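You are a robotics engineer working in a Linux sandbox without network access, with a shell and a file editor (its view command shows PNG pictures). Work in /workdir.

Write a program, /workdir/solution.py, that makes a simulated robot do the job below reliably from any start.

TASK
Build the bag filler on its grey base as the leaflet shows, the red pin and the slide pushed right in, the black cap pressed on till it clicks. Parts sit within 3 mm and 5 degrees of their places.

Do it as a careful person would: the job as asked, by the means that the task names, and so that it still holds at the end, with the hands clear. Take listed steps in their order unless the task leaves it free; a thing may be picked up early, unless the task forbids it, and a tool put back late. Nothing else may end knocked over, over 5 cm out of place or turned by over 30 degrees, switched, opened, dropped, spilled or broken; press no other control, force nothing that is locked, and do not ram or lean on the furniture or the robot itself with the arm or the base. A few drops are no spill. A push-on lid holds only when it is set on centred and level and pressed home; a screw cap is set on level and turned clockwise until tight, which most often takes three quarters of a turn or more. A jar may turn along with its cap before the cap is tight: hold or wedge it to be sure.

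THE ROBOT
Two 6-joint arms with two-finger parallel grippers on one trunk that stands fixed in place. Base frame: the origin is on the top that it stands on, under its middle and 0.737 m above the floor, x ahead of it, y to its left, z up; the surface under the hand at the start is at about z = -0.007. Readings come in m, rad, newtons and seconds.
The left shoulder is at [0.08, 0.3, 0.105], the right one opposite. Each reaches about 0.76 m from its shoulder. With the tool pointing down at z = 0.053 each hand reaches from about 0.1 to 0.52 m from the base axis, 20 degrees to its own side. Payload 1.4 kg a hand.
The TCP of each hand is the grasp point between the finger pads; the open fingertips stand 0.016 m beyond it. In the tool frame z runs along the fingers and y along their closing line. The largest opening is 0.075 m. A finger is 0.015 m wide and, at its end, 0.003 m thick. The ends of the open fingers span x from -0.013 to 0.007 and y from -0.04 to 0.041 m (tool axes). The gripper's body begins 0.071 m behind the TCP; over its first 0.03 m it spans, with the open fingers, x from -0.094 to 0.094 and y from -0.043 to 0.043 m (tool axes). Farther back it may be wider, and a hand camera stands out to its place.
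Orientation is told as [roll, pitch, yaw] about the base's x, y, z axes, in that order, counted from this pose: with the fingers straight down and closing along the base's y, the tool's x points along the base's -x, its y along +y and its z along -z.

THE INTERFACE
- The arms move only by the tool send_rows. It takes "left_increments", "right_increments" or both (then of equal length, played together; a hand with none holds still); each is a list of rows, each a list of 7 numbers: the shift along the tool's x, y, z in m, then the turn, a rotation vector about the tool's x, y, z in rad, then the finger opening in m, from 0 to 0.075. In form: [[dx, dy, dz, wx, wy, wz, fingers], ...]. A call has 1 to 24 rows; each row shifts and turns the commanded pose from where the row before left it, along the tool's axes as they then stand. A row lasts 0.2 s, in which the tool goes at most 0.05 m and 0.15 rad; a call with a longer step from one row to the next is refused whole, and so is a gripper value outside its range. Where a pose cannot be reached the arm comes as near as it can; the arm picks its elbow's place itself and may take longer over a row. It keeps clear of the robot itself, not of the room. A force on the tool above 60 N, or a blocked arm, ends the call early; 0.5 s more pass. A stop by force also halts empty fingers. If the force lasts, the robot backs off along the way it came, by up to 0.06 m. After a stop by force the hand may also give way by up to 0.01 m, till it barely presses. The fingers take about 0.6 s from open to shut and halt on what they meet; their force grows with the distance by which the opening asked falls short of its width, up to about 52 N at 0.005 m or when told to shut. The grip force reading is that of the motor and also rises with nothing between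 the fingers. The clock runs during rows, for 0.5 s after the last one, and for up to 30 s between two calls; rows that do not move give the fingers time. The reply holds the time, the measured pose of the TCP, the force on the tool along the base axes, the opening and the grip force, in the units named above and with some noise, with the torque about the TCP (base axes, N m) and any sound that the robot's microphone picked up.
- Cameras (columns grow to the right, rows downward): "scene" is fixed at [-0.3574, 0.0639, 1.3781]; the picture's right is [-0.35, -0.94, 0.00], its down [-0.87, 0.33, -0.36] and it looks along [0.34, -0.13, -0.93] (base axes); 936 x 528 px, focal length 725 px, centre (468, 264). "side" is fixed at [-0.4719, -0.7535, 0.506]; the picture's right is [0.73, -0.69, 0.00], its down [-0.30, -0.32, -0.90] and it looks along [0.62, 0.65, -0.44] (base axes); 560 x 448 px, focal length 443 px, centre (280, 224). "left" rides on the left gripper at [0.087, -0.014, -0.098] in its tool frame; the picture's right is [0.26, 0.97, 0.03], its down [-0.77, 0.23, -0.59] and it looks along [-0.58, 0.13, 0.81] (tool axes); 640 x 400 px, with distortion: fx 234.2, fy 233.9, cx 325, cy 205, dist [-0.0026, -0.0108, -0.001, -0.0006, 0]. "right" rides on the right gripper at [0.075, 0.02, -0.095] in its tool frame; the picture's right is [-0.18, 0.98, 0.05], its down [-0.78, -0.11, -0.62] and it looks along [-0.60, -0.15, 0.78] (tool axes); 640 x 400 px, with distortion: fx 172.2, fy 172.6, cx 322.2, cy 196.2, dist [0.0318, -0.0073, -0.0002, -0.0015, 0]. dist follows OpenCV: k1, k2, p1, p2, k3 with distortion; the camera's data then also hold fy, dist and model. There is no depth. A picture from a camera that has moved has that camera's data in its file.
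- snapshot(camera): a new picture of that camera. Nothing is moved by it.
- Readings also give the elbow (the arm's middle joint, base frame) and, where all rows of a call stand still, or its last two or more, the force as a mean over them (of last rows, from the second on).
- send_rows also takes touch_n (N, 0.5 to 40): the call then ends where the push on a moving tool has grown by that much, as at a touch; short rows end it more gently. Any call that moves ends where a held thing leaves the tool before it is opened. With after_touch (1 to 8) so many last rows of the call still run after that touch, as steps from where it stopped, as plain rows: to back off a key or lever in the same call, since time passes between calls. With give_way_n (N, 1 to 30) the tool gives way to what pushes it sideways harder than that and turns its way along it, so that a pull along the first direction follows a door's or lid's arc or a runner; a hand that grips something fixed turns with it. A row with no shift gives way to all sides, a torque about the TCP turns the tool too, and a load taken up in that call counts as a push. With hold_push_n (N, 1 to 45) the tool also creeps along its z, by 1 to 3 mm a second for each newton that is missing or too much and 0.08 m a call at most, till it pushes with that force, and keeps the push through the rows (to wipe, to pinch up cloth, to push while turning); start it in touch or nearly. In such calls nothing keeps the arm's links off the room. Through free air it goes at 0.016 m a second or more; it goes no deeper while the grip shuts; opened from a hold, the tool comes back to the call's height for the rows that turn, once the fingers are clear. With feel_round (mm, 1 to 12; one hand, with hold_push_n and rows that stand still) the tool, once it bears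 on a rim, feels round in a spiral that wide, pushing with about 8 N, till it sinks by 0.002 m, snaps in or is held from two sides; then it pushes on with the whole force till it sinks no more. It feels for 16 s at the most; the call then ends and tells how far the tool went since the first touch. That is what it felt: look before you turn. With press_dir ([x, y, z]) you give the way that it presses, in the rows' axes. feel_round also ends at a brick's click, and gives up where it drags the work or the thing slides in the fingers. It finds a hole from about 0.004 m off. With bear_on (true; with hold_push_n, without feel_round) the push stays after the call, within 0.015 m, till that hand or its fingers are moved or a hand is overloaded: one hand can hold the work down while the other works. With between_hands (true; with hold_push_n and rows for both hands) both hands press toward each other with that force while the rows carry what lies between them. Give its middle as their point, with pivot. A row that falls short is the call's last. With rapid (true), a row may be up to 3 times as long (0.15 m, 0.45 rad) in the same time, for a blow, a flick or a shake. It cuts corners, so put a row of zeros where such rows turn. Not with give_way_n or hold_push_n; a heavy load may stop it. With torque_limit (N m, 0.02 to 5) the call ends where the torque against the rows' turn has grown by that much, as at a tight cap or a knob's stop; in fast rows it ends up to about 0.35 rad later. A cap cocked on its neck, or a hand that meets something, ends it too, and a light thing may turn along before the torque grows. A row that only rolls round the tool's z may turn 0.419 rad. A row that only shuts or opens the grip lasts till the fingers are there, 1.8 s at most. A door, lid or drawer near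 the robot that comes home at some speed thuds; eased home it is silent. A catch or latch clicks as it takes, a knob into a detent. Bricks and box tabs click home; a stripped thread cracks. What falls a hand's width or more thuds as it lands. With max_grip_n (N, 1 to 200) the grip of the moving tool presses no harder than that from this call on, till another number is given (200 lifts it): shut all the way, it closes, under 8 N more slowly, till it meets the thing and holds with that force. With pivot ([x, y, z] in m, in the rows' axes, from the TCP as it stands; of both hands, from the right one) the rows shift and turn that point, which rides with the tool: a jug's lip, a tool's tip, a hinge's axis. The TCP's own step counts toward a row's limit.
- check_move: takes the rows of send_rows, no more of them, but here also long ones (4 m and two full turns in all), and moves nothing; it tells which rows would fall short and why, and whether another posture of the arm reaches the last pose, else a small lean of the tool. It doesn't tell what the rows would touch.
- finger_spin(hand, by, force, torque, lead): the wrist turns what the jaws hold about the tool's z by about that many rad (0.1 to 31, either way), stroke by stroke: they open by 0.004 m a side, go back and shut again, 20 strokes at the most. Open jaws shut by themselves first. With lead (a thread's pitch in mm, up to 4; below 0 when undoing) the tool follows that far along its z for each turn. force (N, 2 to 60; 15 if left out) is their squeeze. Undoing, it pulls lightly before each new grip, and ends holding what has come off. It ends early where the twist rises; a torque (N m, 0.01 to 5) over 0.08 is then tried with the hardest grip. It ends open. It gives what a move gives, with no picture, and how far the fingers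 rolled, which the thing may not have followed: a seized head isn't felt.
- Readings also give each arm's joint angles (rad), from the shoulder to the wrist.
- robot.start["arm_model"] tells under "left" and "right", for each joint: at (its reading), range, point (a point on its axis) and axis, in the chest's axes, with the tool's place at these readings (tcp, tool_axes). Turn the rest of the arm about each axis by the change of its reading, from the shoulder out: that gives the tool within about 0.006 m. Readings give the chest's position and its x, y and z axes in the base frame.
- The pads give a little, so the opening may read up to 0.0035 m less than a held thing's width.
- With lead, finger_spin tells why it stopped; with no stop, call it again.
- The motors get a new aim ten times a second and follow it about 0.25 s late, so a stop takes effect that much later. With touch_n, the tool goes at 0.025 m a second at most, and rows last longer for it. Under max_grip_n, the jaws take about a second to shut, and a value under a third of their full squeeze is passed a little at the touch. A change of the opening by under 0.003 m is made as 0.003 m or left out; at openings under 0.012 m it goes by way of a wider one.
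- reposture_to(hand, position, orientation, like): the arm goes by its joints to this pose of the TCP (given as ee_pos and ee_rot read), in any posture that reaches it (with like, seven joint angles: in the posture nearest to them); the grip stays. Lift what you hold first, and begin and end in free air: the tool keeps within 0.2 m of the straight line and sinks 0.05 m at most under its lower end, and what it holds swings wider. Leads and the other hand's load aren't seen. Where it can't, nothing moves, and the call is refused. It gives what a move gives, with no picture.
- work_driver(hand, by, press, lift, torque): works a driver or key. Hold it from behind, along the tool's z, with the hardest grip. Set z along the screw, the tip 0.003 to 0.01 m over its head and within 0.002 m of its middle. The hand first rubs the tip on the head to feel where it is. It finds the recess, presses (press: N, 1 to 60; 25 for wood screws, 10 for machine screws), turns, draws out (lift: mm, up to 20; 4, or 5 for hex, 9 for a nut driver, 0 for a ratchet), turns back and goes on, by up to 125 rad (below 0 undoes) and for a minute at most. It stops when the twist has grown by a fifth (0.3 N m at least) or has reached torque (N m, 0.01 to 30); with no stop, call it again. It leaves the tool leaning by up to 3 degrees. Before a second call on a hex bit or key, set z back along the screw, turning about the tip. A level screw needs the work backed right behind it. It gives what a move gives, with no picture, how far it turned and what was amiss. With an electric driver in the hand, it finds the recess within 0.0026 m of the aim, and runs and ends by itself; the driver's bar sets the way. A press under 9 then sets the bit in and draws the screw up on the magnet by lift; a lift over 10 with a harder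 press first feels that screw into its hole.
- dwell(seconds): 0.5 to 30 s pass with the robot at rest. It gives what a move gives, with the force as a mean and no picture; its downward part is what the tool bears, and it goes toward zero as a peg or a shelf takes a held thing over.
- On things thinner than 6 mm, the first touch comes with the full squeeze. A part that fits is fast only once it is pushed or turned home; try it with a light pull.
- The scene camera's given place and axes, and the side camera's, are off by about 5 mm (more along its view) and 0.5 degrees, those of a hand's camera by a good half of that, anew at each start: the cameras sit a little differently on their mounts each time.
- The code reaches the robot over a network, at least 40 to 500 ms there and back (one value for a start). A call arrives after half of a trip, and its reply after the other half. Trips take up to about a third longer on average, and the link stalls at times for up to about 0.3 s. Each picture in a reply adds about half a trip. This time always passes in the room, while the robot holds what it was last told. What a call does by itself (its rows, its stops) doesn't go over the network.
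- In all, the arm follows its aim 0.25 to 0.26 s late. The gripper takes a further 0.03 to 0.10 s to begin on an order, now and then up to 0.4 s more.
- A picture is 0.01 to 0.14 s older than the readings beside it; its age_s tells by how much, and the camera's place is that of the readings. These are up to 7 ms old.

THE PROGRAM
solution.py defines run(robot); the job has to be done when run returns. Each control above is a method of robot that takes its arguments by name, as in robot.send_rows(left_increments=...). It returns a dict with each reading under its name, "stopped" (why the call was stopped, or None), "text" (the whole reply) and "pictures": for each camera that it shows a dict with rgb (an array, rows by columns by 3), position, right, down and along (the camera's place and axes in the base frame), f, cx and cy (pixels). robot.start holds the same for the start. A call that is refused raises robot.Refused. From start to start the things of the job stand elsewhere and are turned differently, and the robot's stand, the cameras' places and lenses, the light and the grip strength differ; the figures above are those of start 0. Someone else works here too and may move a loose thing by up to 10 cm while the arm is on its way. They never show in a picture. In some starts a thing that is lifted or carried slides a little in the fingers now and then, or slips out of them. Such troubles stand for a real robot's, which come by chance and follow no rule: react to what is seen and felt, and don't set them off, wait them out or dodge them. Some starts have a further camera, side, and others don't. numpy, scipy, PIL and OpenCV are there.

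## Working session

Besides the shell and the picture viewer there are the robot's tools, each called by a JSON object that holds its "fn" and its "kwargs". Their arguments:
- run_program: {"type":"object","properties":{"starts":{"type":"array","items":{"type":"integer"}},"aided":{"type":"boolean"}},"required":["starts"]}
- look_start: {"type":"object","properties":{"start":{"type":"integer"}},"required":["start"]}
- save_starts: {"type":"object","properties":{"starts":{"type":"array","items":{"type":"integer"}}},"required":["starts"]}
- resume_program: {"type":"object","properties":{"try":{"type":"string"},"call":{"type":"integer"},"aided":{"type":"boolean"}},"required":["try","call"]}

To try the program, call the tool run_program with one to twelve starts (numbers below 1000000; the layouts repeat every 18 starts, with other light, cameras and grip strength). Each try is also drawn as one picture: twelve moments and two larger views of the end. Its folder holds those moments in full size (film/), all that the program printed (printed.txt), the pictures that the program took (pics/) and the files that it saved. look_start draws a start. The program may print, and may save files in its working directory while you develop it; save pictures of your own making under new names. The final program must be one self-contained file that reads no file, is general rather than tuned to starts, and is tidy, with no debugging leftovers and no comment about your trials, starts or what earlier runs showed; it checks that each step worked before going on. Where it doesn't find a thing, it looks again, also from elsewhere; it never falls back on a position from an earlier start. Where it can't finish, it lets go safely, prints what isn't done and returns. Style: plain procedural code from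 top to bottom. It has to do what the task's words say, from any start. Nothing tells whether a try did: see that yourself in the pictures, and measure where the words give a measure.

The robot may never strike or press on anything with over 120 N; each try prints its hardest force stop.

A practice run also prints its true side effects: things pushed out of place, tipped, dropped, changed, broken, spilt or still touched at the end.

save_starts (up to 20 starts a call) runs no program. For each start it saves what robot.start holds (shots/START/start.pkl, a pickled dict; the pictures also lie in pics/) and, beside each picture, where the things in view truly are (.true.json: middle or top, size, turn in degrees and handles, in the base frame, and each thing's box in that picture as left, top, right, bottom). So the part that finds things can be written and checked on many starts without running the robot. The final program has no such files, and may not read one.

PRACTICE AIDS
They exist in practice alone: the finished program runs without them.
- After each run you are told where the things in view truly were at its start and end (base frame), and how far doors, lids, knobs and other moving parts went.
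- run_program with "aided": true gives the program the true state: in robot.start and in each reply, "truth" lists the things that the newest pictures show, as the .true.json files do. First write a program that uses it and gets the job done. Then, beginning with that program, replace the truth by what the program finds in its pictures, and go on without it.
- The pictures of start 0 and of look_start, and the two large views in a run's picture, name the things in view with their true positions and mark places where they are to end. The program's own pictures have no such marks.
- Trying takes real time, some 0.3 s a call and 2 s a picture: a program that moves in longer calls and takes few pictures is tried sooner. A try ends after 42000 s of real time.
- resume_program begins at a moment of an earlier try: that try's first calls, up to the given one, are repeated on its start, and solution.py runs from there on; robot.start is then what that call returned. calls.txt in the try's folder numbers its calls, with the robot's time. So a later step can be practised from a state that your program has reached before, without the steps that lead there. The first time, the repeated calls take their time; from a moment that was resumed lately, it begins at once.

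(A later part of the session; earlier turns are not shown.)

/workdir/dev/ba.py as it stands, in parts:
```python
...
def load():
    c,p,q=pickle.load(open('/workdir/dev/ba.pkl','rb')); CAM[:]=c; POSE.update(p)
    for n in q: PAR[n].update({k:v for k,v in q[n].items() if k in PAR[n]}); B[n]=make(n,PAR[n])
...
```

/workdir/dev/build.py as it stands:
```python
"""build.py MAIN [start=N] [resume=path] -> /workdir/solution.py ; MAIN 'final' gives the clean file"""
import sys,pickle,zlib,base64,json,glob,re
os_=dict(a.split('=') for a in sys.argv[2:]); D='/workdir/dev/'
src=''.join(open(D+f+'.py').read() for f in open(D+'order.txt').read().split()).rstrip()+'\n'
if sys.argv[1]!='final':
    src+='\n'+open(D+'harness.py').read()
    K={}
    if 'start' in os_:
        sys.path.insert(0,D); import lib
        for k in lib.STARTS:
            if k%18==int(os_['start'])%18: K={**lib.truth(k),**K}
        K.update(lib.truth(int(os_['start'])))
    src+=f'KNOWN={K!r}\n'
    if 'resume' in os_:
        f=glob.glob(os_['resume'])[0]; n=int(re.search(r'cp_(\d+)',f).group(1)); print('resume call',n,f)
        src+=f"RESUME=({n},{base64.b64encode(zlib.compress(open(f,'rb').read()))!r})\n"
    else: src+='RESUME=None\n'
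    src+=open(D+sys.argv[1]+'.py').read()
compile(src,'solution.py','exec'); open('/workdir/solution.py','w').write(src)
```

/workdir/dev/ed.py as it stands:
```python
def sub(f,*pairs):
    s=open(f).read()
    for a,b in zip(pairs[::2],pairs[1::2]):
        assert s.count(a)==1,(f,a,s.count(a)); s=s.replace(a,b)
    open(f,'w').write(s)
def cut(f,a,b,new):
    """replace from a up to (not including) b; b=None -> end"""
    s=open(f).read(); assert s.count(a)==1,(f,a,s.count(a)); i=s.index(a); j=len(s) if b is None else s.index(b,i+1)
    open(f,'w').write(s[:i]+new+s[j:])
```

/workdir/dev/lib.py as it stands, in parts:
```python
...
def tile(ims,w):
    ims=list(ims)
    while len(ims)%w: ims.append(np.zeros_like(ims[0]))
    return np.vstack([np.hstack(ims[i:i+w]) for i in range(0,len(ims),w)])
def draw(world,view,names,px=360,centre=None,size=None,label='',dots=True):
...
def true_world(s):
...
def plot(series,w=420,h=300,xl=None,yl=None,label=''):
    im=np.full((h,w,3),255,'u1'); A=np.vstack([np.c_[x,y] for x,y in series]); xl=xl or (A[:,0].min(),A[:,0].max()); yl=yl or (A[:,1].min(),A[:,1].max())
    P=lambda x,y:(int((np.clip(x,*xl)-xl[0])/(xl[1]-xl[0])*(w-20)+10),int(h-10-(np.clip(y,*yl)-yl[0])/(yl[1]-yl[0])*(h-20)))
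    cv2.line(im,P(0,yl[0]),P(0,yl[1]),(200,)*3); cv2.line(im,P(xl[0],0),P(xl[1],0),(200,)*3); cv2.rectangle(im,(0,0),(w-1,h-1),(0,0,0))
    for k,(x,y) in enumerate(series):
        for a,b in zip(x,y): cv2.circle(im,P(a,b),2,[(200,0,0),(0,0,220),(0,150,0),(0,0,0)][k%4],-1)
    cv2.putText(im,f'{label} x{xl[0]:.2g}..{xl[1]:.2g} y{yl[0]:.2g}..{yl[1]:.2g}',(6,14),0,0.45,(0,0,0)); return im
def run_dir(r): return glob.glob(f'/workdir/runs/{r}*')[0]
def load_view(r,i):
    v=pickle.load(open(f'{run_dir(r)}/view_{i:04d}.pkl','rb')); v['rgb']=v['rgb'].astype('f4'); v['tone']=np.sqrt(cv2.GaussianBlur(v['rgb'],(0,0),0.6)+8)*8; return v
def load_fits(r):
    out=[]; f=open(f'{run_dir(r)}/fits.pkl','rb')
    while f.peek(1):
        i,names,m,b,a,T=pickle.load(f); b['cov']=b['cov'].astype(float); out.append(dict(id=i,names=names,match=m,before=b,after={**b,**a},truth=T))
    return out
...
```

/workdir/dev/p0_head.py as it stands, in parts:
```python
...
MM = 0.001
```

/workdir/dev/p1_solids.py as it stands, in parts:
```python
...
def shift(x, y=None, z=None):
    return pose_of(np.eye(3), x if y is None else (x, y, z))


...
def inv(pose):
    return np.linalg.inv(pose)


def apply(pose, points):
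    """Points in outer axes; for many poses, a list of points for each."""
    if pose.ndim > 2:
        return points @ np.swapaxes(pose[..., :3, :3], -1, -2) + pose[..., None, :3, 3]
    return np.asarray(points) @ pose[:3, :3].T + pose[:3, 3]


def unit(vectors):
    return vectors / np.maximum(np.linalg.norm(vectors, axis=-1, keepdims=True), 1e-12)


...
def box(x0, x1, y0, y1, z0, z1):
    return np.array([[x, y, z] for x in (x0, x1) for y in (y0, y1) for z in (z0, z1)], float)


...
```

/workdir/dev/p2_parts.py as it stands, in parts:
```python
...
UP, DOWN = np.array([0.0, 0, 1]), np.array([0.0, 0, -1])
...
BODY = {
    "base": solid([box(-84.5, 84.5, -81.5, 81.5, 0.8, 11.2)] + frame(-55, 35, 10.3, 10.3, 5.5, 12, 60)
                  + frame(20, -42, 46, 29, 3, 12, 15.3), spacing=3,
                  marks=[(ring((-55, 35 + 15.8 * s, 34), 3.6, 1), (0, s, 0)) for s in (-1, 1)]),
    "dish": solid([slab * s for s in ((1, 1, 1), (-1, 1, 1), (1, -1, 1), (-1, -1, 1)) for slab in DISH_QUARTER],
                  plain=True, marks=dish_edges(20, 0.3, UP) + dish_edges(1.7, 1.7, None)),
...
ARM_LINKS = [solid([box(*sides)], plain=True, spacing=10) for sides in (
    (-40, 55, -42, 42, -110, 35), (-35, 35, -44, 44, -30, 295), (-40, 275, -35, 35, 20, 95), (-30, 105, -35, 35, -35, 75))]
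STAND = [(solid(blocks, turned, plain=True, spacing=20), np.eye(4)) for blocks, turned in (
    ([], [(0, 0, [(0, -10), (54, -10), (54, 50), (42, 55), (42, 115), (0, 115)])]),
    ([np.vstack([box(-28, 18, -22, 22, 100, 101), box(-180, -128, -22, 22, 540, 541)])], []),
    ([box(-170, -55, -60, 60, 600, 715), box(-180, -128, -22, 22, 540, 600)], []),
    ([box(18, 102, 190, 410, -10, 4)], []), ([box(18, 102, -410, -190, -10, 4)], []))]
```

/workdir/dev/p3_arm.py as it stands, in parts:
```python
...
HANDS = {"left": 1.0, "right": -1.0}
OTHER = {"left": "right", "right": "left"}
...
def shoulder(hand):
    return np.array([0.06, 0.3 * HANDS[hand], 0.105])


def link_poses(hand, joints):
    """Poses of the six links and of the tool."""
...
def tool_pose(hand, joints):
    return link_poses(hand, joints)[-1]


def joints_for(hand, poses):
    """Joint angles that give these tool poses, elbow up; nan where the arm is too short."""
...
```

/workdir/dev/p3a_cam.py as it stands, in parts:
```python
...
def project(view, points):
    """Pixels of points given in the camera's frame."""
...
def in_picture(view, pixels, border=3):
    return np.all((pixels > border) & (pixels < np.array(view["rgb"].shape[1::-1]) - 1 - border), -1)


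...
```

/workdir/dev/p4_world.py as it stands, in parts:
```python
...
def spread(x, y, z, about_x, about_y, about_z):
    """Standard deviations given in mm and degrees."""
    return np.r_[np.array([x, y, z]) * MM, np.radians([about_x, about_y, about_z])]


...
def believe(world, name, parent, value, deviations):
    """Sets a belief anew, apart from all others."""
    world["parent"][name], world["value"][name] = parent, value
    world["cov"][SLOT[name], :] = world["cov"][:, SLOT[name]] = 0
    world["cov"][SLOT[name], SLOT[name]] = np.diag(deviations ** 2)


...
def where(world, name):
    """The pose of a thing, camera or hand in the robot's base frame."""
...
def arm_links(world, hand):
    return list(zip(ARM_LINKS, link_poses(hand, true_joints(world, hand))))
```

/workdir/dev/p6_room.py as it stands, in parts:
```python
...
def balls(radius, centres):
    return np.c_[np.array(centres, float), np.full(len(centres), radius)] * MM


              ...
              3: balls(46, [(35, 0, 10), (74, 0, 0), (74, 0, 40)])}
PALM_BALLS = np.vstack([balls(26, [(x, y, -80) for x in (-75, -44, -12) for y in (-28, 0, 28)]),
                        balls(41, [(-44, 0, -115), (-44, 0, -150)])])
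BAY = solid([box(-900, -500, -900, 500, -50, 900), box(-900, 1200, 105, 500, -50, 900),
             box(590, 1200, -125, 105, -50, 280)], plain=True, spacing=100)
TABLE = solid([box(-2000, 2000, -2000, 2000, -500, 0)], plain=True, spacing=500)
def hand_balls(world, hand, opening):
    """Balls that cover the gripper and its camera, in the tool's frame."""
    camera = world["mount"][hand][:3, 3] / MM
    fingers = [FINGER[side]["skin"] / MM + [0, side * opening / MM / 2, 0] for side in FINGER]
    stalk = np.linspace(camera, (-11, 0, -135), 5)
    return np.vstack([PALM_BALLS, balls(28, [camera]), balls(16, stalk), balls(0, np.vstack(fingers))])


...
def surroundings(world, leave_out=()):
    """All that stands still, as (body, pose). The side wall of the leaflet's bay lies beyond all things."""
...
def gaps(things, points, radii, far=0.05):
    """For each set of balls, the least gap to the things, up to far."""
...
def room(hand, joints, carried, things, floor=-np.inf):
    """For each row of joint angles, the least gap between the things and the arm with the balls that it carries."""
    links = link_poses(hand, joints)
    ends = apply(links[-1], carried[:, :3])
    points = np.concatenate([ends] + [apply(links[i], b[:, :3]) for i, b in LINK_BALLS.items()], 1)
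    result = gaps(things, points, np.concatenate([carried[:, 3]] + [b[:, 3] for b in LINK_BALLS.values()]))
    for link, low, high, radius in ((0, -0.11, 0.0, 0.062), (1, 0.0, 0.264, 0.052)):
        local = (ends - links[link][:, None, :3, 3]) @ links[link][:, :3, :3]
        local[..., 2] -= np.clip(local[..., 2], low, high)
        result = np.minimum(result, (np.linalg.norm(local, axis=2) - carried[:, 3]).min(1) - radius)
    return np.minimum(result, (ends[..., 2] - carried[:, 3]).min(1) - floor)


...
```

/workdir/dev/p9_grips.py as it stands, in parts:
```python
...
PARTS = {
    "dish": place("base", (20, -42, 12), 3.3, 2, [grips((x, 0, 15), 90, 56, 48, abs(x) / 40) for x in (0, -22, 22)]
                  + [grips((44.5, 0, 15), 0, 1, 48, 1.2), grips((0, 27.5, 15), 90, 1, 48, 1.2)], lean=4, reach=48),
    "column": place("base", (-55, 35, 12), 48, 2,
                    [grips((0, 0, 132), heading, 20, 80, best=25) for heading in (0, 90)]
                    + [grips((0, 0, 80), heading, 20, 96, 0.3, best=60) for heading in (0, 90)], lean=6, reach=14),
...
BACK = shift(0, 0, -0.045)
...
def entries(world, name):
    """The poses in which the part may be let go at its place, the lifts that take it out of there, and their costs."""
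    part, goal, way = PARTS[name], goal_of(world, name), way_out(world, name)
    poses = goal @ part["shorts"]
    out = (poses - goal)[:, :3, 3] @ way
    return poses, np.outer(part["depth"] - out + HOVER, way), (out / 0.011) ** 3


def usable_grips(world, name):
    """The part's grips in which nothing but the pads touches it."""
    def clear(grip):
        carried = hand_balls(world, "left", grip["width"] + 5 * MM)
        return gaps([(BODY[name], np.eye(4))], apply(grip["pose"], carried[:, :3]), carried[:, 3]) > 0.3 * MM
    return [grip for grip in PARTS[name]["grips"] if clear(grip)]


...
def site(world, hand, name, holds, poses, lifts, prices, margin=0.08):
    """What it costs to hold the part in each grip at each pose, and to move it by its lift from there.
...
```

{"fn": "resume_program", "kwargs": {"try": "018_start3", "call": 40}}

```text
start 3: the program ran to its end; ended at 328 s after 756 calls; force stops 0; side effects: none; picture: runs/020_start3/film.png
truly, at the start (base frame, m): filler base middle [0.336, 0.051, 0.026], turned -99.0 degrees; spill dish middle [0.475, 0.08, 0.006], turned 85.0 degrees; filler column middle [0.385, 0.192, 0.08], turned -10.0 degrees; red locking pin middle [0.343, 0.396, 0.02], turned -99.0 degrees; filler head middle [0.404, 0.304, 0.036], turned -107.0 degrees; bag spout middle [0.215, -0.066, 0.023], turned -173.0 degrees; portion slide middle [0.31, -0.226, 0.017], turned 154.0 degrees; slide cover middle [0.109, 0.057, 0.007], turned -90.0 degrees; cracker hopper middle [0.543, -0.255, 0.038], turned 113.0 degrees; hopper lid middle [0.452, -0.117, 0.01], turned -101.0 degrees; column cap middle [0.261, 0.393, 0.003], turned -97.0 degrees; filler parts board middle [0.43, 0.312, 0.011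], turned -99.0 degrees; insulating bar middle [0.288, -0.4, 0.002], turned 5.0 degrees; black arm grip middle [0.443, -0.461, 0.004], turned -127.0 degrees; jaw cover middle [0.192, -0.468, 0.001], turned -21.0 degrees; brass terminal nut middle [0.243, -0.569, 0.002], turned -61.0 degrees
truly, at the end (base frame, m): filler base middle [0.336, 0.051, 0.026], turned -99.0 degrees; spill dish middle [0.475, 0.08, 0.006], turned 85.0 degrees; filler column middle [0.385, 0.192, 0.08], turned -10.0 degrees; red locking pin middle [0.343, 0.396, 0.02], turned -99.0 degrees; filler head middle [0.404, 0.304, 0.036], turned -107.0 degrees; bag spout middle [0.215, -0.066, 0.023], turned -173.0 degrees; portion slide middle [0.31, -0.226, 0.017], turned 154.0 degrees; slide cover middle [0.109, 0.057, 0.007], turned -90.0 degrees; cracker hopper middle [0.543, -0.255, 0.038], turned 113.0 degrees; hopper lid middle [0.452, -0.117, 0.01], turned -101.0 degrees; column cap middle [0.261, 0.393, 0.003], turned -97.0 degrees; insulating bar middle [0.288, -0.4, 0.002], turned 5.0 degrees; jaw cover middle [0.192, -0.468, 0.001], turned -21.0 degrees; filler parts board middle [0.43, 0.312, 0.011], turned -99.0 degrees; brass terminal nut middle [0.169, -0.547, 0.002], turned -81.0 degrees; black arm grip middle [0.443, -0.461, 0.004], turned -127.0 degrees
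```

```bash
cd /workdir/dev; cat ../runs/020*/log.txt | head; cat > t.py <<'E'
from lib import *
import re,collections
w,out=pickle.load(open(run_dir('020')+'/self.pkl','rb'))
for k,c in collections.Counter(re.sub(r'-?\d+\.?\d*','#',t)[:330] for h,q,t in out).most_common(8): print(c,k)
for h,q,t in out[:6]: print(room(h,q[None],hand_balls(w,h,.03),[])*1e3,t[:300])
E
python3 t.py
```

```text
[796] end 191s 0 pics
347 every row is in reach
166 left hand would fall short: row # (row #: the arm would meet the robot's body; short by # m and # rad; no clear posture reaches the last pose from here; it does with the tool turned by [#, #, #] rad about the base axes)
68 right hand would fall short: row # (row #: the arm would meet the other arm; short by # m and # rad; no clear posture reaches the last pose from here; it does with the tool turned by [#, #, #] rad about the base axes)
44 right hand would fall short: row # (row #: the arm would meet the other arm; short by # m and # rad; no clear posture reaches the last pose from here)
30 left hand would fall short: row # (row #: the arm would meet the robot's body; short by # m and # rad; no clear posture reaches the last pose from here)
16 right hand would fall short: row # (row #: the arm would meet the robot's body; short by # m and # rad; no clear posture reaches the last pose from here)
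14 left hand would fall short: row # (row #: joint # at its end (# is at the shoulder); short by # m and # rad; another posture of the arm reaches the last pose)
14 right hand would fall short: row #, # (row #: the arm would meet the robot's body; short by # m and # rad; no clear posture reaches the last pose from here)
[-39.42] left hand would fall short: row 4 (row 4: the arm would meet the robot's body; short by 0.032 m and 0.0 rad; no clear posture reaches the last pose from here; it does with the tool turned by [0.122, 0.506, 0.052] rad about the base axes)
[8.49] left hand would fall short: row 4 (row 4: the arm would meet the robot's body; short by 0.028 m and 0.0 rad; no clear posture reaches the last pose from here; it does with the tool turned by [-0.105, 0.244, 0.0] rad about the base axes)
[-11.12] every row is in reach
[-36.71] left hand would fall short: row 4 (row 4: the arm would meet the robot's body; short by 0.014 m and 0.0 rad; no clear posture reaches the last pose from here; it does with the tool turned by [0.07, 0.244, -0.052] rad about the base axes)
[-39.22] left hand would fall short: row 4 (row 4: the arm would meet the robot's body; short by 0.021 m and 0.0 rad; no clear posture reaches the last pose from here; it does with the tool turned by [-0.244, 0.07, -0.087] rad about the base axes)
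[-33.62] left hand would fall short: row 4 (row 4: the arm would meet the robot's body; short by 0.032 m and 0.0 rad; no clear posture reaches the last pose from here; it does with the tool turned by [-0.07, 0.209, -0.157] rad about the base axes)
```

```bash
cd /workdir/dev; cat > t.py <<'E'
from lib import *
import re
w,out=pickle.load(open(run_dir('020')+'/self.pkl','rb')); ims=[]
for H in HANDS:
    S=[(q,t) for h,q,t in out if h==H and ('every row' in t or ('short: row 4 (' in t and 'would meet' in t))]
    J=np.array([q for q,t in S]); bad=np.array([0 if 'every' in t else float(re.search(r'short by ([\d.]+) m',t).group(1))*1e3 for q,t in S])
    L=link_poses(H,J); car=hand_balls(w,H,.03); G={'palm':car[:9],'wrist':car[9:11],'cam':car[11:12],'stalk':car[12:17],'fing':car[17:]}
    O=L if H=='left' else [np.tile(p,(len(J),1,1)) for p in link_poses('left',joints_for('left',w['read']['left']))]
    F={}
    for g,c in G.items():
        ends=apply(L[-1],c[:,:3])
        for link, low, high in ((0, -0.11, 0.0), (1, 0.0, 0.264)):
            local = (ends - O[link][:, None, :3, 3]) @ O[link][:, :3, :3]; local[..., 2] -= np.clip(local[..., 2], low, high)
            F[g,link]=(np.linalg.norm(local, axis=2) - c[:, 3]).min(1)*1e3
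        F[g,'plate']=gaps(STAND[3:],ends,c[:,3])*1e3; F[g,'trunk']=gaps(STAND[:3],ends,c[:,3])*1e3
    print(H,len(J),(bad>0).sum()); ex=np.zeros(len(J),bool); M=[]
    for k,f in F.items():
        lim=np.sort(f[bad==0])[:5]; ex|=f<lim[0]
        if (f<lim[0]).sum(): print(' ',k,lim.round(),'explains',(f<lim[0]).sum()); M.append(f-lim[0])
    M=np.min(M,0); print('unexplained',np.sort(M[(bad>0)&~ex]).round())
    for i in np.flatnonzero((bad>0)&(M>9)): print('   ',bad[i],{k:round(f[i]) for k,f in F.items() if f[i]<(70 if k[1] in (0,1) else 20)})
E
python3 t.py
```

```text
left 467 197
  ('palm', 0) [54. 58. 58. 61. 62.] explains 37
  ('palm', 1) [46. 46. 47. 47. 48.] explains 49
  ('palm', 'plate') [10. 11. 13. 16. 16.] explains 12
  ('wrist', 0) [57. 58. 64. 70. 77.] explains 4
  ('wrist', 1) [38. 39. 50. 51. 57.] explains 4
  ('wrist', 'plate') [19. 24. 25. 32. 36.] explains 8
  ('wrist', 'trunk') [50. 50. 50. 50. 50.] explains 3
  ('cam', 0) [33. 40. 41. 42. 45.] explains 37
  ('cam', 1) [19. 21. 23. 23. 25.] explains 52
  ('cam', 'plate') [-18. -14.  -6.   2.   7.] explains 2
  ('stalk', 0) [45. 52. 53. 54. 54.] explains 40
  ('stalk', 1) [31. 33. 35. 35. 37.] explains 57
  ('stalk', 'plate') [-6. -2.  6. 14. 19.] explains 2
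  ('fing', 0) [42. 52. 53. 54. 54.] explains 16
  ('fing', 1) [46. 46. 47. 50. 50.] explains 35
  ('fing', 'plate') [-5.  1.  3.  6.  7.] explains 3
unexplained [0. 0. 0. 0. 0. 0. 0. 0. 0. 0. 0. 0. 0. 0. 0. 0. 0. 0. 0. 0. 0. 0. 0. 0. 0. 0. 0. 0. 0. 0. 0. 0. 0. 0. 0. 0. 0. 0. 0. 0. 0. 0. 0. 0. 0. 0. 0. 0. 0. 0. 0. 0. 0. 0. 0. 0. 0. 0. 0. 0. 0. 0. 0. 0. 0. 0.
 0. 0.]
right 218 141
  ('palm', 0) [61. 62. 64. 67. 68.] explains 62
  ('palm', 1) [44. 45. 46. 49. 51.] explains 63
  ('palm', 'plate') [17. 22. 25. 26. 30.] explains 8
  ('wrist', 0) [67. 71. 73. 78. 85.] explains 26
  ('wrist', 1) [54. 57. 58. 61. 66.] explains 32
  ('wrist', 'plate') [36. 43. 43. 48. 50.] explains 5
  ('cam', 0) [50. 52. 55. 57. 59.] explains 36
  ('cam', 1) [36. 43. 50. 51. 53.] explains 28
  ('cam', 'plate') [10. 29. 39. 44. 45.] explains 10
  ('cam', 'trunk') [35. 50. 50. 50. 50.] explains 1
  ('stalk', 0) [62. 64. 67. 69. 71.] explains 37
  ('stalk', 1) [48. 55. 62. 63. 65.] explains 32
  ('stalk', 'plate') [22. 38. 41. 50. 50.] explains 11
  ('stalk', 'trunk') [47. 50. 50. 50. 50.] explains 1
  ('fing', 0) [44. 45. 48. 55. 59.] explains 27
  ('fing', 1) [43. 45. 47. 49. 49.] explains 51
  ('fing', 'plate') [-2.  3.  4. 19. 19.] explains 1
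unexplained [0. 0. 0. 1. 1. 2. 2. 2. 3. 3. 3. 3. 3. 3. 3. 3. 3. 3. 3. 3. 3. 3. 3. 3. 3. 3. 3. 3.]
```

```bash
cd /workdir/dev; cat > t_self.py <<'E'
from lib import *
import re
from scipy.optimize import least_squares
w,out=pickle.load(open(run_dir('020')+'/self.pkl','rb')); D={}
for H in HANDS:
    J=[];Y=[]
    for h,q,t in out:
        if h!=H: continue
        if 'every row' in t: J.append(q);Y.append(1)
        elif 'short: row 4 (' in t and 'would meet' in t:
            d=float(re.search(r'short by ([\d.]+) m',t).group(1)); J.append(q);Y.append(-1)
            T=tool_pose(h,q); o=unit((T[:3,3]-shoulder('left'))*[1,1,0]) if h=='left' else unit(np.array([.3,-1,0]))
            if d<.07: J.append(joints_for(h,shift(o*d)@T)); Y.append(1); J.append(joints_for(h,shift(o*max(0,d-.005))@T)); Y.append(-1)
    J=np.array(J); L=link_poses(H,J); O=L if H=='left' else [np.tile(p,(len(J),1,1)) for p in link_poses('left',joints_for('left',w['read']['left']))]
    D[H]=(L[-1],O,np.array(Y))
P0=dict(py=24,pr=22,px0=-73,px1=-14,pz=-82,wr=36,cb=10,cr=22,sr=12,foot=40,ax0=-35,ax1=50,ay=40,az0=-50,az1=35,bx0=-30,bx1=30,by=38,ar=15,br=15,plate=4)
def rbox(p,lo,hi,r):
    lo,hi=np.array(lo)+r,np.array(hi)-r; d=np.maximum(lo-p,p-hi); return np.linalg.norm(np.maximum(d,0),axis=-1)+np.minimum(d.max(-1),0)-r
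def dist(p,H,detail=False):
    T,O,Y=D[H]; m=w['mount'][H]; cam=m[:3,3]*1e3-p['cb']*m[:3,2]; fing=hand_balls(w,H,.03)[17:]
    G=[balls(p['pr'],[(x,y,p['pz']) for x in np.linspace(p['px0'],p['px1'],3) for y in (-p['py'],0,p['py'])]),balls(p['wr'],[(-44,0,-115),(-44,0,-150)]),balls(p['cr'],[cam]),balls(p['sr'],np.linspace(cam,(-11,0,-135),5)),fing[::2]]
    R=[]
    for c in G:
        e=apply(T,c[:,:3]); a,b=[(e-O[i][:,None,:3,3])@O[i][:,:3,:3]*1e3 for i in (0,1)]
        R.append([(d-c[:,3]*1e3).min(1) for d in (np.maximum(np.hypot(a[...,0],a[...,1])-p['foot'],a[...,2]+40),rbox(a,(p['ax0'],-p['ay'],p['az0']),(p['ax1'],p['ay'],p['az1']),p['ar']),rbox(b,(p['bx0'],-p['by'],-30),(p['bx1'],p['by'],295),p['br']),rbox(e*1e3,(18,190,-10),(102,410,p['plate']),0))])
    return np.array(R) if detail else np.min(R,(0,1))
def res(x):
    p=dict(zip(P0,x)); return np.concatenate([np.logaddexp(0,-D[H][2]*dist(p,H)*1.5)/1.5 for H in HANDS]+[(x-list(P0.values()))*.3])
x=least_squares(res,np.array(list(P0.values()),float),loss='soft_l1',f_scale=2,diff_step=.01,max_nfev=25).x; p=dict(zip(P0,x)); print({k:round(v) for k,v in p.items()})
for H in HANDS:
    d=dist(p,H); Y=D[H][2]; print(H,'ok low',np.quantile(d[Y>0],[0,.01,.05,.2]),'bad high',np.quantile(d[Y<0],[.8,.95,.99,1]))
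    R=dist(p,H,1).reshape(20,-1); print(np.bincount(R.argmin(0)[Y<0],minlength=20).reshape(5,4))
E
export OMP_NUM_THREADS=1 OPENBLAS_NUM_THREADS=1; time python3 t_self.py
```

```text
{'py': 35, 'pr': 9, 'px0': -89, 'px1': -10, 'pz': -62, 'wr': 33, 'cb': 16, 'cr': 10, 'sr': 10, 'foot': 39, 'ax0': -50, 'ax1': 67, 'ay': 62, 'az0': -65, 'az1': 63, 'bx0': -30, 'bx1': 37, 'by': 37, 'ar': 64, 'br': 15, 'plate': 62}
left ok low [-31.6   -9.54  -6.26  -1.28] bad high [-1.02  2.9   5.81 25.31]
[[  0  21   0  10]
 [  0   8   0   0]
 [  0   0   0   0]
 [  0 129 108  36]
 [  1  40   0  39]]
right ok low [-10.23  -7.98  -3.99  -0.64] bad high [ 2.43 12.53 28.4  38.32]
[[ 0 66  8  9]
 [ 0  4  1  8]
 [ 0  0  0  0]
 [ 0 39 10 15]
 [ 0 77  5 27]]
real	0m20.876s
user	0m17.409s
sys	0m3.407s
```

```bash
cd /workdir/dev; sed -n '1,/D\[H\]=/p' t_self.py > t.py; cat >> t.py <<'E'
ims=[]
for H in HANDS:
    T,O,Y=D[H]; car=hand_balls(w,H,.03)
    E=apply(T[Y>0],car[17:,:3])-shoulder('left')*[1,1,0]; E=E.reshape(-1,3)*1e3; C=(apply(T[Y>0],car[11:12,:3])-shoulder('left')*[1,1,0]).reshape(-1,3)*1e3
    r=np.hypot(E[:,0],E[:,1]); k=r<130; ims.append(plot([(r[k],E[k,2]),(np.hypot(C[:,0],C[:,1]),C[:,2])],400,400,(0,200),(0,200),H+' r,z'))
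    for lo,hi in ((0,30),(30,60),(60,130)):
        k=(E[:,2]>lo)&(E[:,2]<hi)&(r<150); c=(C[:,2]>lo)&(C[:,2]<hi); ims.append(plot([(E[k,0],E[k,1]),(C[c,0],C[c,1])],400,400,(-100,200),(-150,150),f'z{lo}'))
cv2.imwrite('../v/a.png',tile(ims,4))
E
python3 t.py
```

```text
(no output)
```

View /workdir/v/a.png

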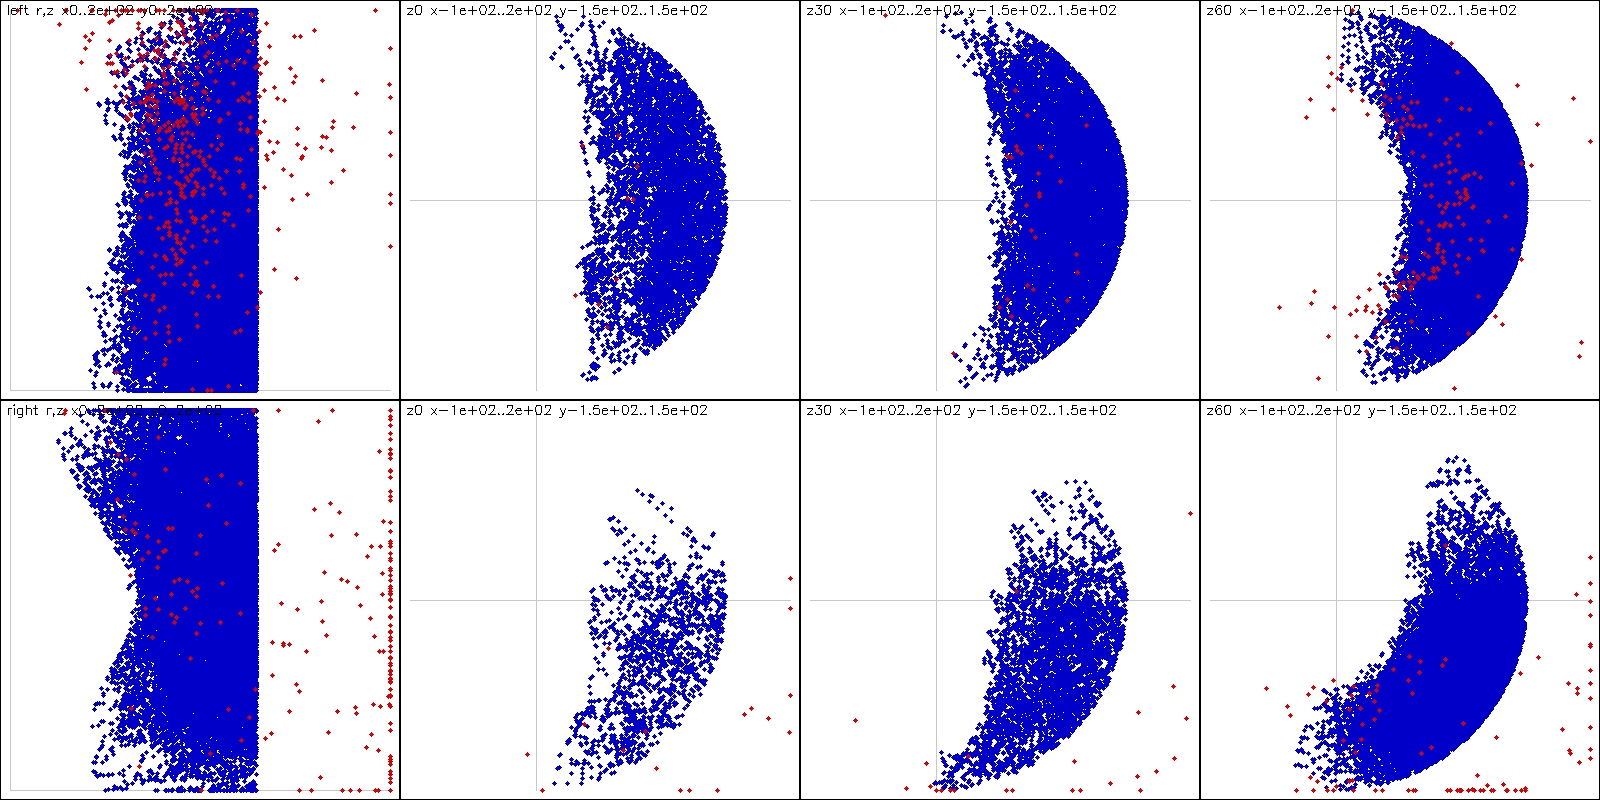

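```bash
cd /workdir/dev; python3 - <<'E'
from ed import *
sub('p2_parts.py','''    ([box(18, 102, 190, 410, -10, 4)], []), ([box(18, 102, -410, -190, -10, 4)], []))]''','''    *[([np.vstack([box(18, 102, y - 110, y + 110, -10, 8), box(20, 100, y - 45, y + 45, 8, 60)])], []) for y in (-300, 300)])]''')
cut('t_self.py','P0=dict','def rbox',"P0=dict(py=26,pr=24,px0=-75,px1=-12,pz=-80,wr=40,cb=0.1,cr=18,sr=12,r0=46,r1=46,sx=-11,sz=-135)\n")
cut('t_self.py','        R.append([(d-c','    return np.array(R)','''        a[...,2]-=np.clip(a[...,2],-110,0); b[...,2]-=np.clip(b[...,2],0,264)
        R.append([(d-c[:,3]*1e3).min(1) for d in (np.linalg.norm(a,axis=2)-p['r0'],np.linalg.norm(b,axis=2)-p['r1'])]+[gaps(STAND[3:4],e,c[:,3])*1e3,gaps(STAND[:3],e,c[:,3])*1e3])
''')
E
export OMP_NUM_THREADS=1 OPENBLAS_NUM_THREADS=1; time python3 t_self.py
cat > t.py <<'E'
from lib import *
ims=[]
for i in (112,215,257,313,354,416,539,541,598,639):
    for k in range(i,i+4):
        if os.path.exists(run_dir('018')+f'/view_{k:04d}.pkl'):
            v=load_view('018',k); F=[f for f in load_fits('018') if f['id']==k]
            if not F or v['camera'][0]=='s': continue
            w=F[-1]['after']; h=OTHER[v['camera'].split()[0]]; cam=where(w,v['camera']); T=where(w,h)
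            c=apply(T,np.array([0,0,-.08]))
            if not in_picture(v,project(v,apply(inv(cam),c)),40) or np.linalg.norm(c-cam[:3,3])>.3: continue
            im=draw(w,v,['base'],450,c,.3,k,False); e=cam[:3,3]; z=unit(c-e); x=unit(np.cross(z,[0.001,0,1])); y=np.cross(z,x)
            for b in hand_balls(w,h,w['opening'][h]):
                d=apply(T,b[:3])-e; s=np.linalg.norm(c-e)/(d@z); cv2.circle(im,(int((d@x*s/.3+.5)*449),int((d@y*s/.3+.5)*449)),int(b[3]*s/.3*449),(0,255,255),1)
            ims.append(im)
cv2.imwrite('../v/a.png',tile(ims[:8],4))
E
python3 t.py
```

```text
{'py': 28, 'pr': 28, 'px0': -73, 'px1': -46, 'pz': -74, 'wr': 43, 'cb': 15, 'cr': 12, 'sr': 9, 'r0': 63, 'r1': 40, 'sx': -11, 'sz': -135}
left ok low [-22.64 -18.23  -7.96  -1.67] bad high [ 0.8  10.35 21.88 33.96]
[[ 22   0   0   0]
 [  8   0   0   3]
 [148 103   0   0]
 [ 15   1   0   0]
 [ 92   0   0   0]]
right ok low [-26.07 -17.99  -7.81  -1.19] bad high [ 4.93 24.38 49.1  50.  ]
[[97  8  2  0]
 [ 7  1  0  2]
 [48  6  0  0]
 [ 2  1  0  0]
 [93  2  0  0]]
real	0m9.576s
user	0m7.724s
sys	0m1.825s
```

View /workdir/v/a.png

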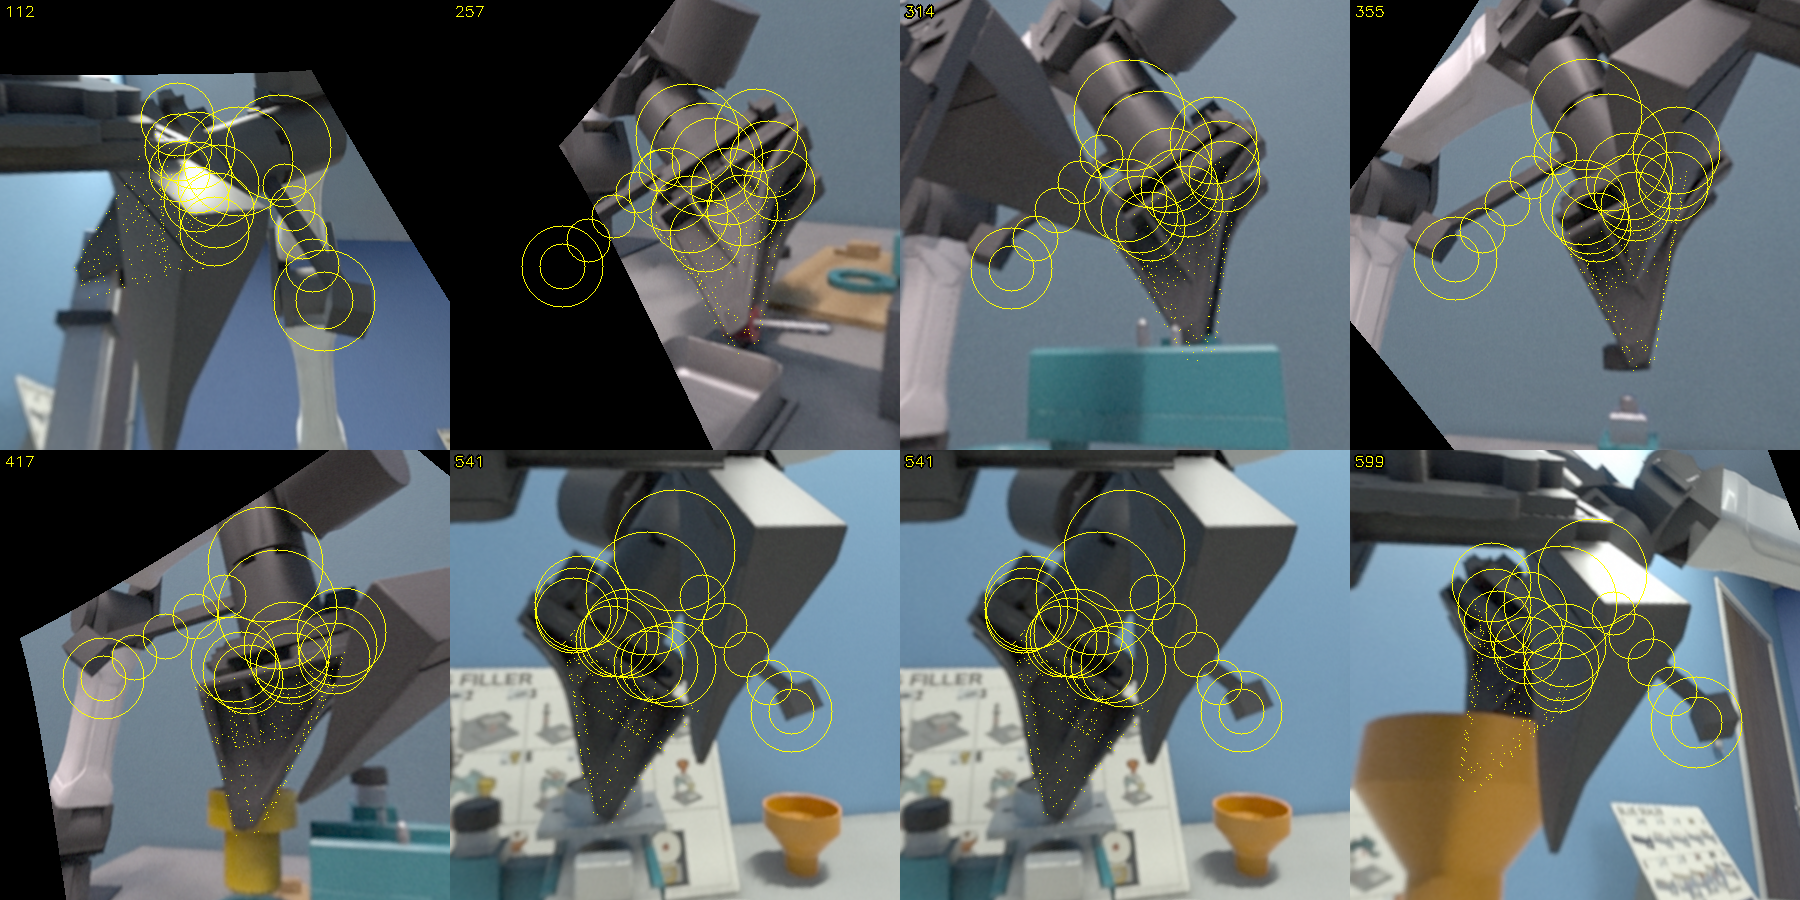

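```bash
cd /workdir/dev; python3 - <<'E'
from ed import *
cut('t_self.py','P0=dict','def rbox',"P0=dict(py=33,pr=14,px0=-82,px1=-4,pz=-80,wr=34,cb=13,cr=17,sr=8,r0=54,r1=42,low=-20,r2=46)\n")
sub('t_self.py',"p['px1'],3)","p['px1'],4)","[(-44,0,-115),(-44,0,-150)]","[(-44,0,-110),(-44,0,-135),(-44,0,-160)]","np.clip(a[...,2],-110,0)","np.clip(a[...,2],p['low'],0)",
"a[...,2]-=np.clip","hub=np.linalg.norm(b,axis=2)-p['r2']; a[...,2]-=np.clip","np.linalg.norm(b,axis=2)-p['r1'])","np.minimum(hub,np.linalg.norm(b,axis=2)-p['r1']))",
"x=least_squares(res,np.array(list(P0.values()),float),loss='soft_l1',f_scale=2,diff_step=.01,max_nfev=25).x","x0=np.array(list(P0.values()),float); x=least_squares(lambda z:res(z-100+x0),x0*0+100,loss='cauchy',f_scale=3,diff_step=.003,max_nfev=40).x-100+x0")
E
export OMP_NUM_THREADS=1 OPENBLAS_NUM_THREADS=1; time python3 t_self.py
```

```text
{'py': 34, 'pr': 9, 'px0': -88, 'px1': -8, 'pz': -64, 'wr': 30, 'cb': 16, 'cr': 9, 'sr': 10, 'r0': 64, 'r1': 41, 'low': -51, 'r2': 49}
left ok low [-21.83 -14.94  -6.44  -0.52] bad high [ 0.89 12.57 22.82 33.24]
[[ 13  15   0   0]
 [  1   6   0   3]
 [  0   0   0   0]
 [123 142   0   0]
 [ 70  19   0   0]]
right ok low [-24.89 -12.1   -4.67  -0.33] bad high [ 4.1  28.26 50.   50.  ]
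[[66 28  6  0]
 [ 6  2  0  1]
 [ 0  0  0  0]
 [43 10  0  0]
 [72 35  0  0]]
real	0m17.015s
user	0m13.761s
sys	0m3.190s
```

```bash
cd /workdir/dev; python3 - <<'E'
from ed import *
sub('t_self.py',"if d<.07:","if 0:","*.3])","*.15])")
E
export OMP_NUM_THREADS=1 OPENBLAS_NUM_THREADS=1; time python3 t_self.py
```

```text
{'py': 32, 'pr': 21, 'px0': -77, 'px1': -7, 'pz': -71, 'wr': 45, 'cb': 16, 'cr': 13, 'sr': 13, 'r0': 62, 'r1': 37, 'low': -43, 'r2': 46}
left ok low [-18.19  -8.84  -2.12   3.41] bad high [-4.3   6.03 15.74 26.73]
[[29 11  0  0]
 [ 2  1  0  2]
 [ 0  0  0  0]
 [65 62  0  0]
 [22  3  0  0]]
right ok low [-10.83  -6.05  -1.62   2.47] bad high [-2.21 10.74 24.79 26.81]
[[51 20  0  0]
 [ 4  1  0  0]
 [ 0  0  0  0]
 [25  3  0  0]
 [28  9  0  0]]
real	0m4.595s
user	0m3.927s
sys	0m0.659s
```

```bash
cd /workdir/dev; python3 - <<'E'
from ed import *
sub('p6_room.py','''balls(26, [(x, y, -80) for x in (-75, -44, -12) for y in (-28, 0, 28)]),
                        balls(41, [(-44, 0, -115), (-44, 0, -150)])''','''balls(20, [(x, y, -76) for x in (-80, -56, -32, -8) for y in (-32, 0, 32)]),
                        balls(38, [(-44, 0, z) for z in (-105, -130, -155)])''',
'''    camera = world["mount"][hand][:3, 3] / MM
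''','''    camera = apply(world["mount"][hand], np.array([0, 0, -0.014])) / MM
''','(-11, 0, -135), 5)','(-11, 0, -135), 8)[1:]','balls(28, [camera]), balls(16, stalk)','balls(18, [camera]), balls(11, stalk)',
'((0, -0.11, 0.0, 0.062), (1, 0.0, 0.264, 0.052))','((0, -0.04, 0.0, 0.06), (1, 0.0, 0.264, 0.042))')
E
cat > t_pin.py <<'E'
from lib import *
for s,key in [((9,'there'),(15,'here'))[int(sys.argv[1])]]:
    w=true_world(s)
    for n in ('dish','column'): believe(w,n,PARTS[n]['parent'],PARTS[n]['pose'],spread(1,1,1,1,1,1)); w['built'].append(n)
    n='pin'; holds=usable_grips(w,n); names={id(b):k for k,b in {**BODY,'table':TABLE,'bay':BAY,'link0':ARM_LINKS[0]}.items()}
    for h in HANDS:
        things=surroundings(w,[n])+arm_links(w,OTHER[h])[:1]
        at=site(w,h,n,holds,*((where(w,n)[None],UP*.05,0) if key=='here' else entries(w,n))); res=[]
        for p,g,k in zip(*np.nonzero(np.isfinite(at['costs']))):
            if p not in (0,3,5): continue
            tool=at['tools'][p,g,k]; stages=np.array([tool, tool @ shift(0, 0, -0.015), tool @ BACK, shift(at['lifts'][p]) @ tool]); J=joints_for(h,stages); car=hand_balls(w,h,holds[g]['opening'])
            res.append((room(h,J,car,things).min(),p,g,k,J,car))
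        seen=set()
        for m,p,g,k,J,car in sorted(res,key=lambda r:-r[0]):
            key2=(p,round(float(np.degrees(np.arcsin(holds[g]['pose'][2,2])))),int(np.sign(holds[g]['pose'][2,0])))
            if key2 in seen or len(seen)>5: continue
            seen.add(key2)
            why={names.get(id(t[0]),'stand'):(room(h,J,car,[t])*1e3).round().tolist() for t in things if room(h,J,car,[t]).min()<min(.006,room(h,J,car,[]).min())}
            print(s,h,f'{m*1e3:.1f}',*key2,'z',at['tools'][p,g,k][:3,2],'self',(room(h,J,car,[])*1e3).round(),why)
E
export OMP_NUM_THREADS=1 OPENBLAS_NUM_THREADS=1; python3 t_pin.py 0 & python3 t_pin.py 1; wait
```

```text
15 left 2.5 0 8 -1 z [-0.04  0.65 -0.76] self [ 5.  9. 13.  9.] {'head': [5.0, 9.0, 13.0, 9.0], 'board': [3.0, 9.0, 13.0, 9.0]}
15 left -1.1 0 0 -1 z [-0.18  0.62 -0.77] self [12. 20. 21. 19.] {'head': [-1.0, 2.0, 21.0, 19.0], 'board': [2.0, 8.0, 21.0, 19.0]}
15 left -2.1 0 16 -1 z [ 0.09  0.67 -0.74] self [-2. -1.  4.  0.] {}
15 left -5.5 0 -32 -1 z [-0.55 -0.   -0.84] self [-1.  5. 16.  3.] {'head': [-3.0, -6.0, -4.0, 3.0], 'board': [-3.0, 5.0, 16.0, 3.0]}
15 left -5.9 0 -24 -1 z [-0.43  0.04 -0.9 ] self [-6.  0. 12.  1.] {'head': [-6.0, -4.0, 12.0, 1.0]}
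15 left -6.6 0 -8 -1 z [ 0.04 -0.65 -0.76] self [-7.  2. 19. -3.] {}
15 right 1.5 0 8 -1 z [-0.08  0.77 -0.64] self [50. 50. 50. 50.] {'head': [3.0, 2.0, 10.0, 29.0], 'board': [2.0, 10.0, 28.0, 38.0]}
15 right 0.6 0 16 -1 z [ 0.04  0.88 -0.48] self [50. 50. 50. 50.] {'board': [1.0, 8.0, 22.0, 37.0]}
15 right -4.0 0 24 -1 z [ 0.17  0.87 -0.46] self [50. 50. 50. 50.] {'board': [0.0, 7.0, 21.0, 36.0], 'stand': [-1.0, 13.0, 14.0, 23.0], 'link0': [-2.0, -4.0, 3.0, -2.0]}
15 right -4.8 0 0 -1 z [-0.18  0.62 -0.77] self [50. 50. 50. 50.] {'head': [-1.0, 2.0, 24.0, 34.0], 'board': [2.0, 8.0, 26.0, 39.0], 'link0': [-5.0, 4.0, 23.0, 14.0]}
15 right -12.1 0 -8 -1 z [-0.34  0.69 -0.64] self [50. 50. 50. 50.] {'head': [-12.0, -3.0, -4.0, 17.0], 'board': [-2.0, 7.0, 26.0, 38.0]}
15 right -13.4 0 -8 1 z [-0.37  0.79 -0.5 ] self [50. 50. 50. 50.] {'head': [-1.0, -12.0, 3.0, 31.0], 'board': [1.0, 4.0, 23.0, 37.0], 'stand': [-10.0, 4.0, 27.0, 20.0], 'link0': [-13.0, -4.0, 14.0, -13.0]}
9 left 2.1 5 24 1 z [ 0.39 -0.71 -0.59] self [25. 30. 39.  7.] {'head': [3.0, 2.0, 6.0, 7.0]}
9 left -0.7 5 16 1 z [ 0.26 -0.62 -0.74] self [29. 32. 43.  8.] {'head': [-1.0, -0.0, 0.0, 8.0]}
9 left -1.5 3 32 -1 z [ 0.52 -0.43 -0.73] self [15. 17. 24.  3.] {'column': [-1.0, 5.0, 18.0, 3.0], 'head': [-2.0, -1.0, 1.0, 3.0]}
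9 left -2.0 5 32 -1 z [ 0.52 -0.43 -0.73] self [13. 16. 24.  4.] {'column': [0.0, 7.0, 19.0, 4.0], 'head': [-2.0, -2.0, 7.0, 4.0]}
9 left -2.0 3 40 -1 z [ 0.63 -0.5  -0.59] self [11. 13. 23. -0.] {'head': [-2.0, -2.0, 3.0, -0.0]}
9 left -2.1 5 24 -1 z [ 0.4  -0.46 -0.79] self [24. 28. 39. 14.] {'column': [-2.0, 5.0, 18.0, 12.0], 'head': [-1.0, -2.0, 2.0, 10.0]}
9 right 1.1 0 -16 1 z [-0.26  0.74 -0.62] self [50. 50. 50. 50.] {'base': [1.0, 4.0, 11.0, 1.0], 'dish': [2.0, 5.0, 16.0, 1.0], 'column': [3.0, 3.0, 5.0, 37.0], 'link0': [50.0, 50.0, 50.0, 3.0]}
9 right 0.1 3 -24 1 z [-0.39  0.71 -0.59] self [50. 50. 50. 50.] {'base': [4.0, 4.0, 6.0, 5.0], 'dish': [2.0, 6.0, 16.0, 0.0], 'column': [4.0, 3.0, 6.0, 22.0]}
9 right 0.1 5 -24 1 z [-0.39  0.71 -0.59] self [50. 50. 50. 50.] {'base': [5.0, 8.0, 9.0, 5.0], 'dish': [1.0, 2.0, 13.0, 0.0], 'column': [5.0, 8.0, 9.0, 22.0]}
9 right -0.1 3 -16 1 z [-0.26  0.74 -0.62] self [50. 50. 50. 50.] {'base': [1.0, 7.0, 11.0, 1.0], 'dish': [-0.0, 2.0, 14.0, 1.0], 'column': [4.0, 8.0, 8.0, 34.0]}
9 right -0.1 5 -16 1 z [-0.26  0.74 -0.62] self [50. 50. 50. 50.] {'dish': [1.0, 2.0, 15.0, -0.0], 'link0': [43.0, 47.0, 50.0, 4.0]}
9 right -0.8 0 -24 1 z [-0.39  0.71 -0.59] self [50. 50. 50. 50.] {'base': [-1.0, 0.0, 7.0, 7.0], 'dish': [4.0, 10.0, 22.0, 0.0], 'column': [1.0, 2.0, 7.0, 24.0]}
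```

```bash
cd /workdir/dev; python3 build.py m6
```

```text
(no output)
```

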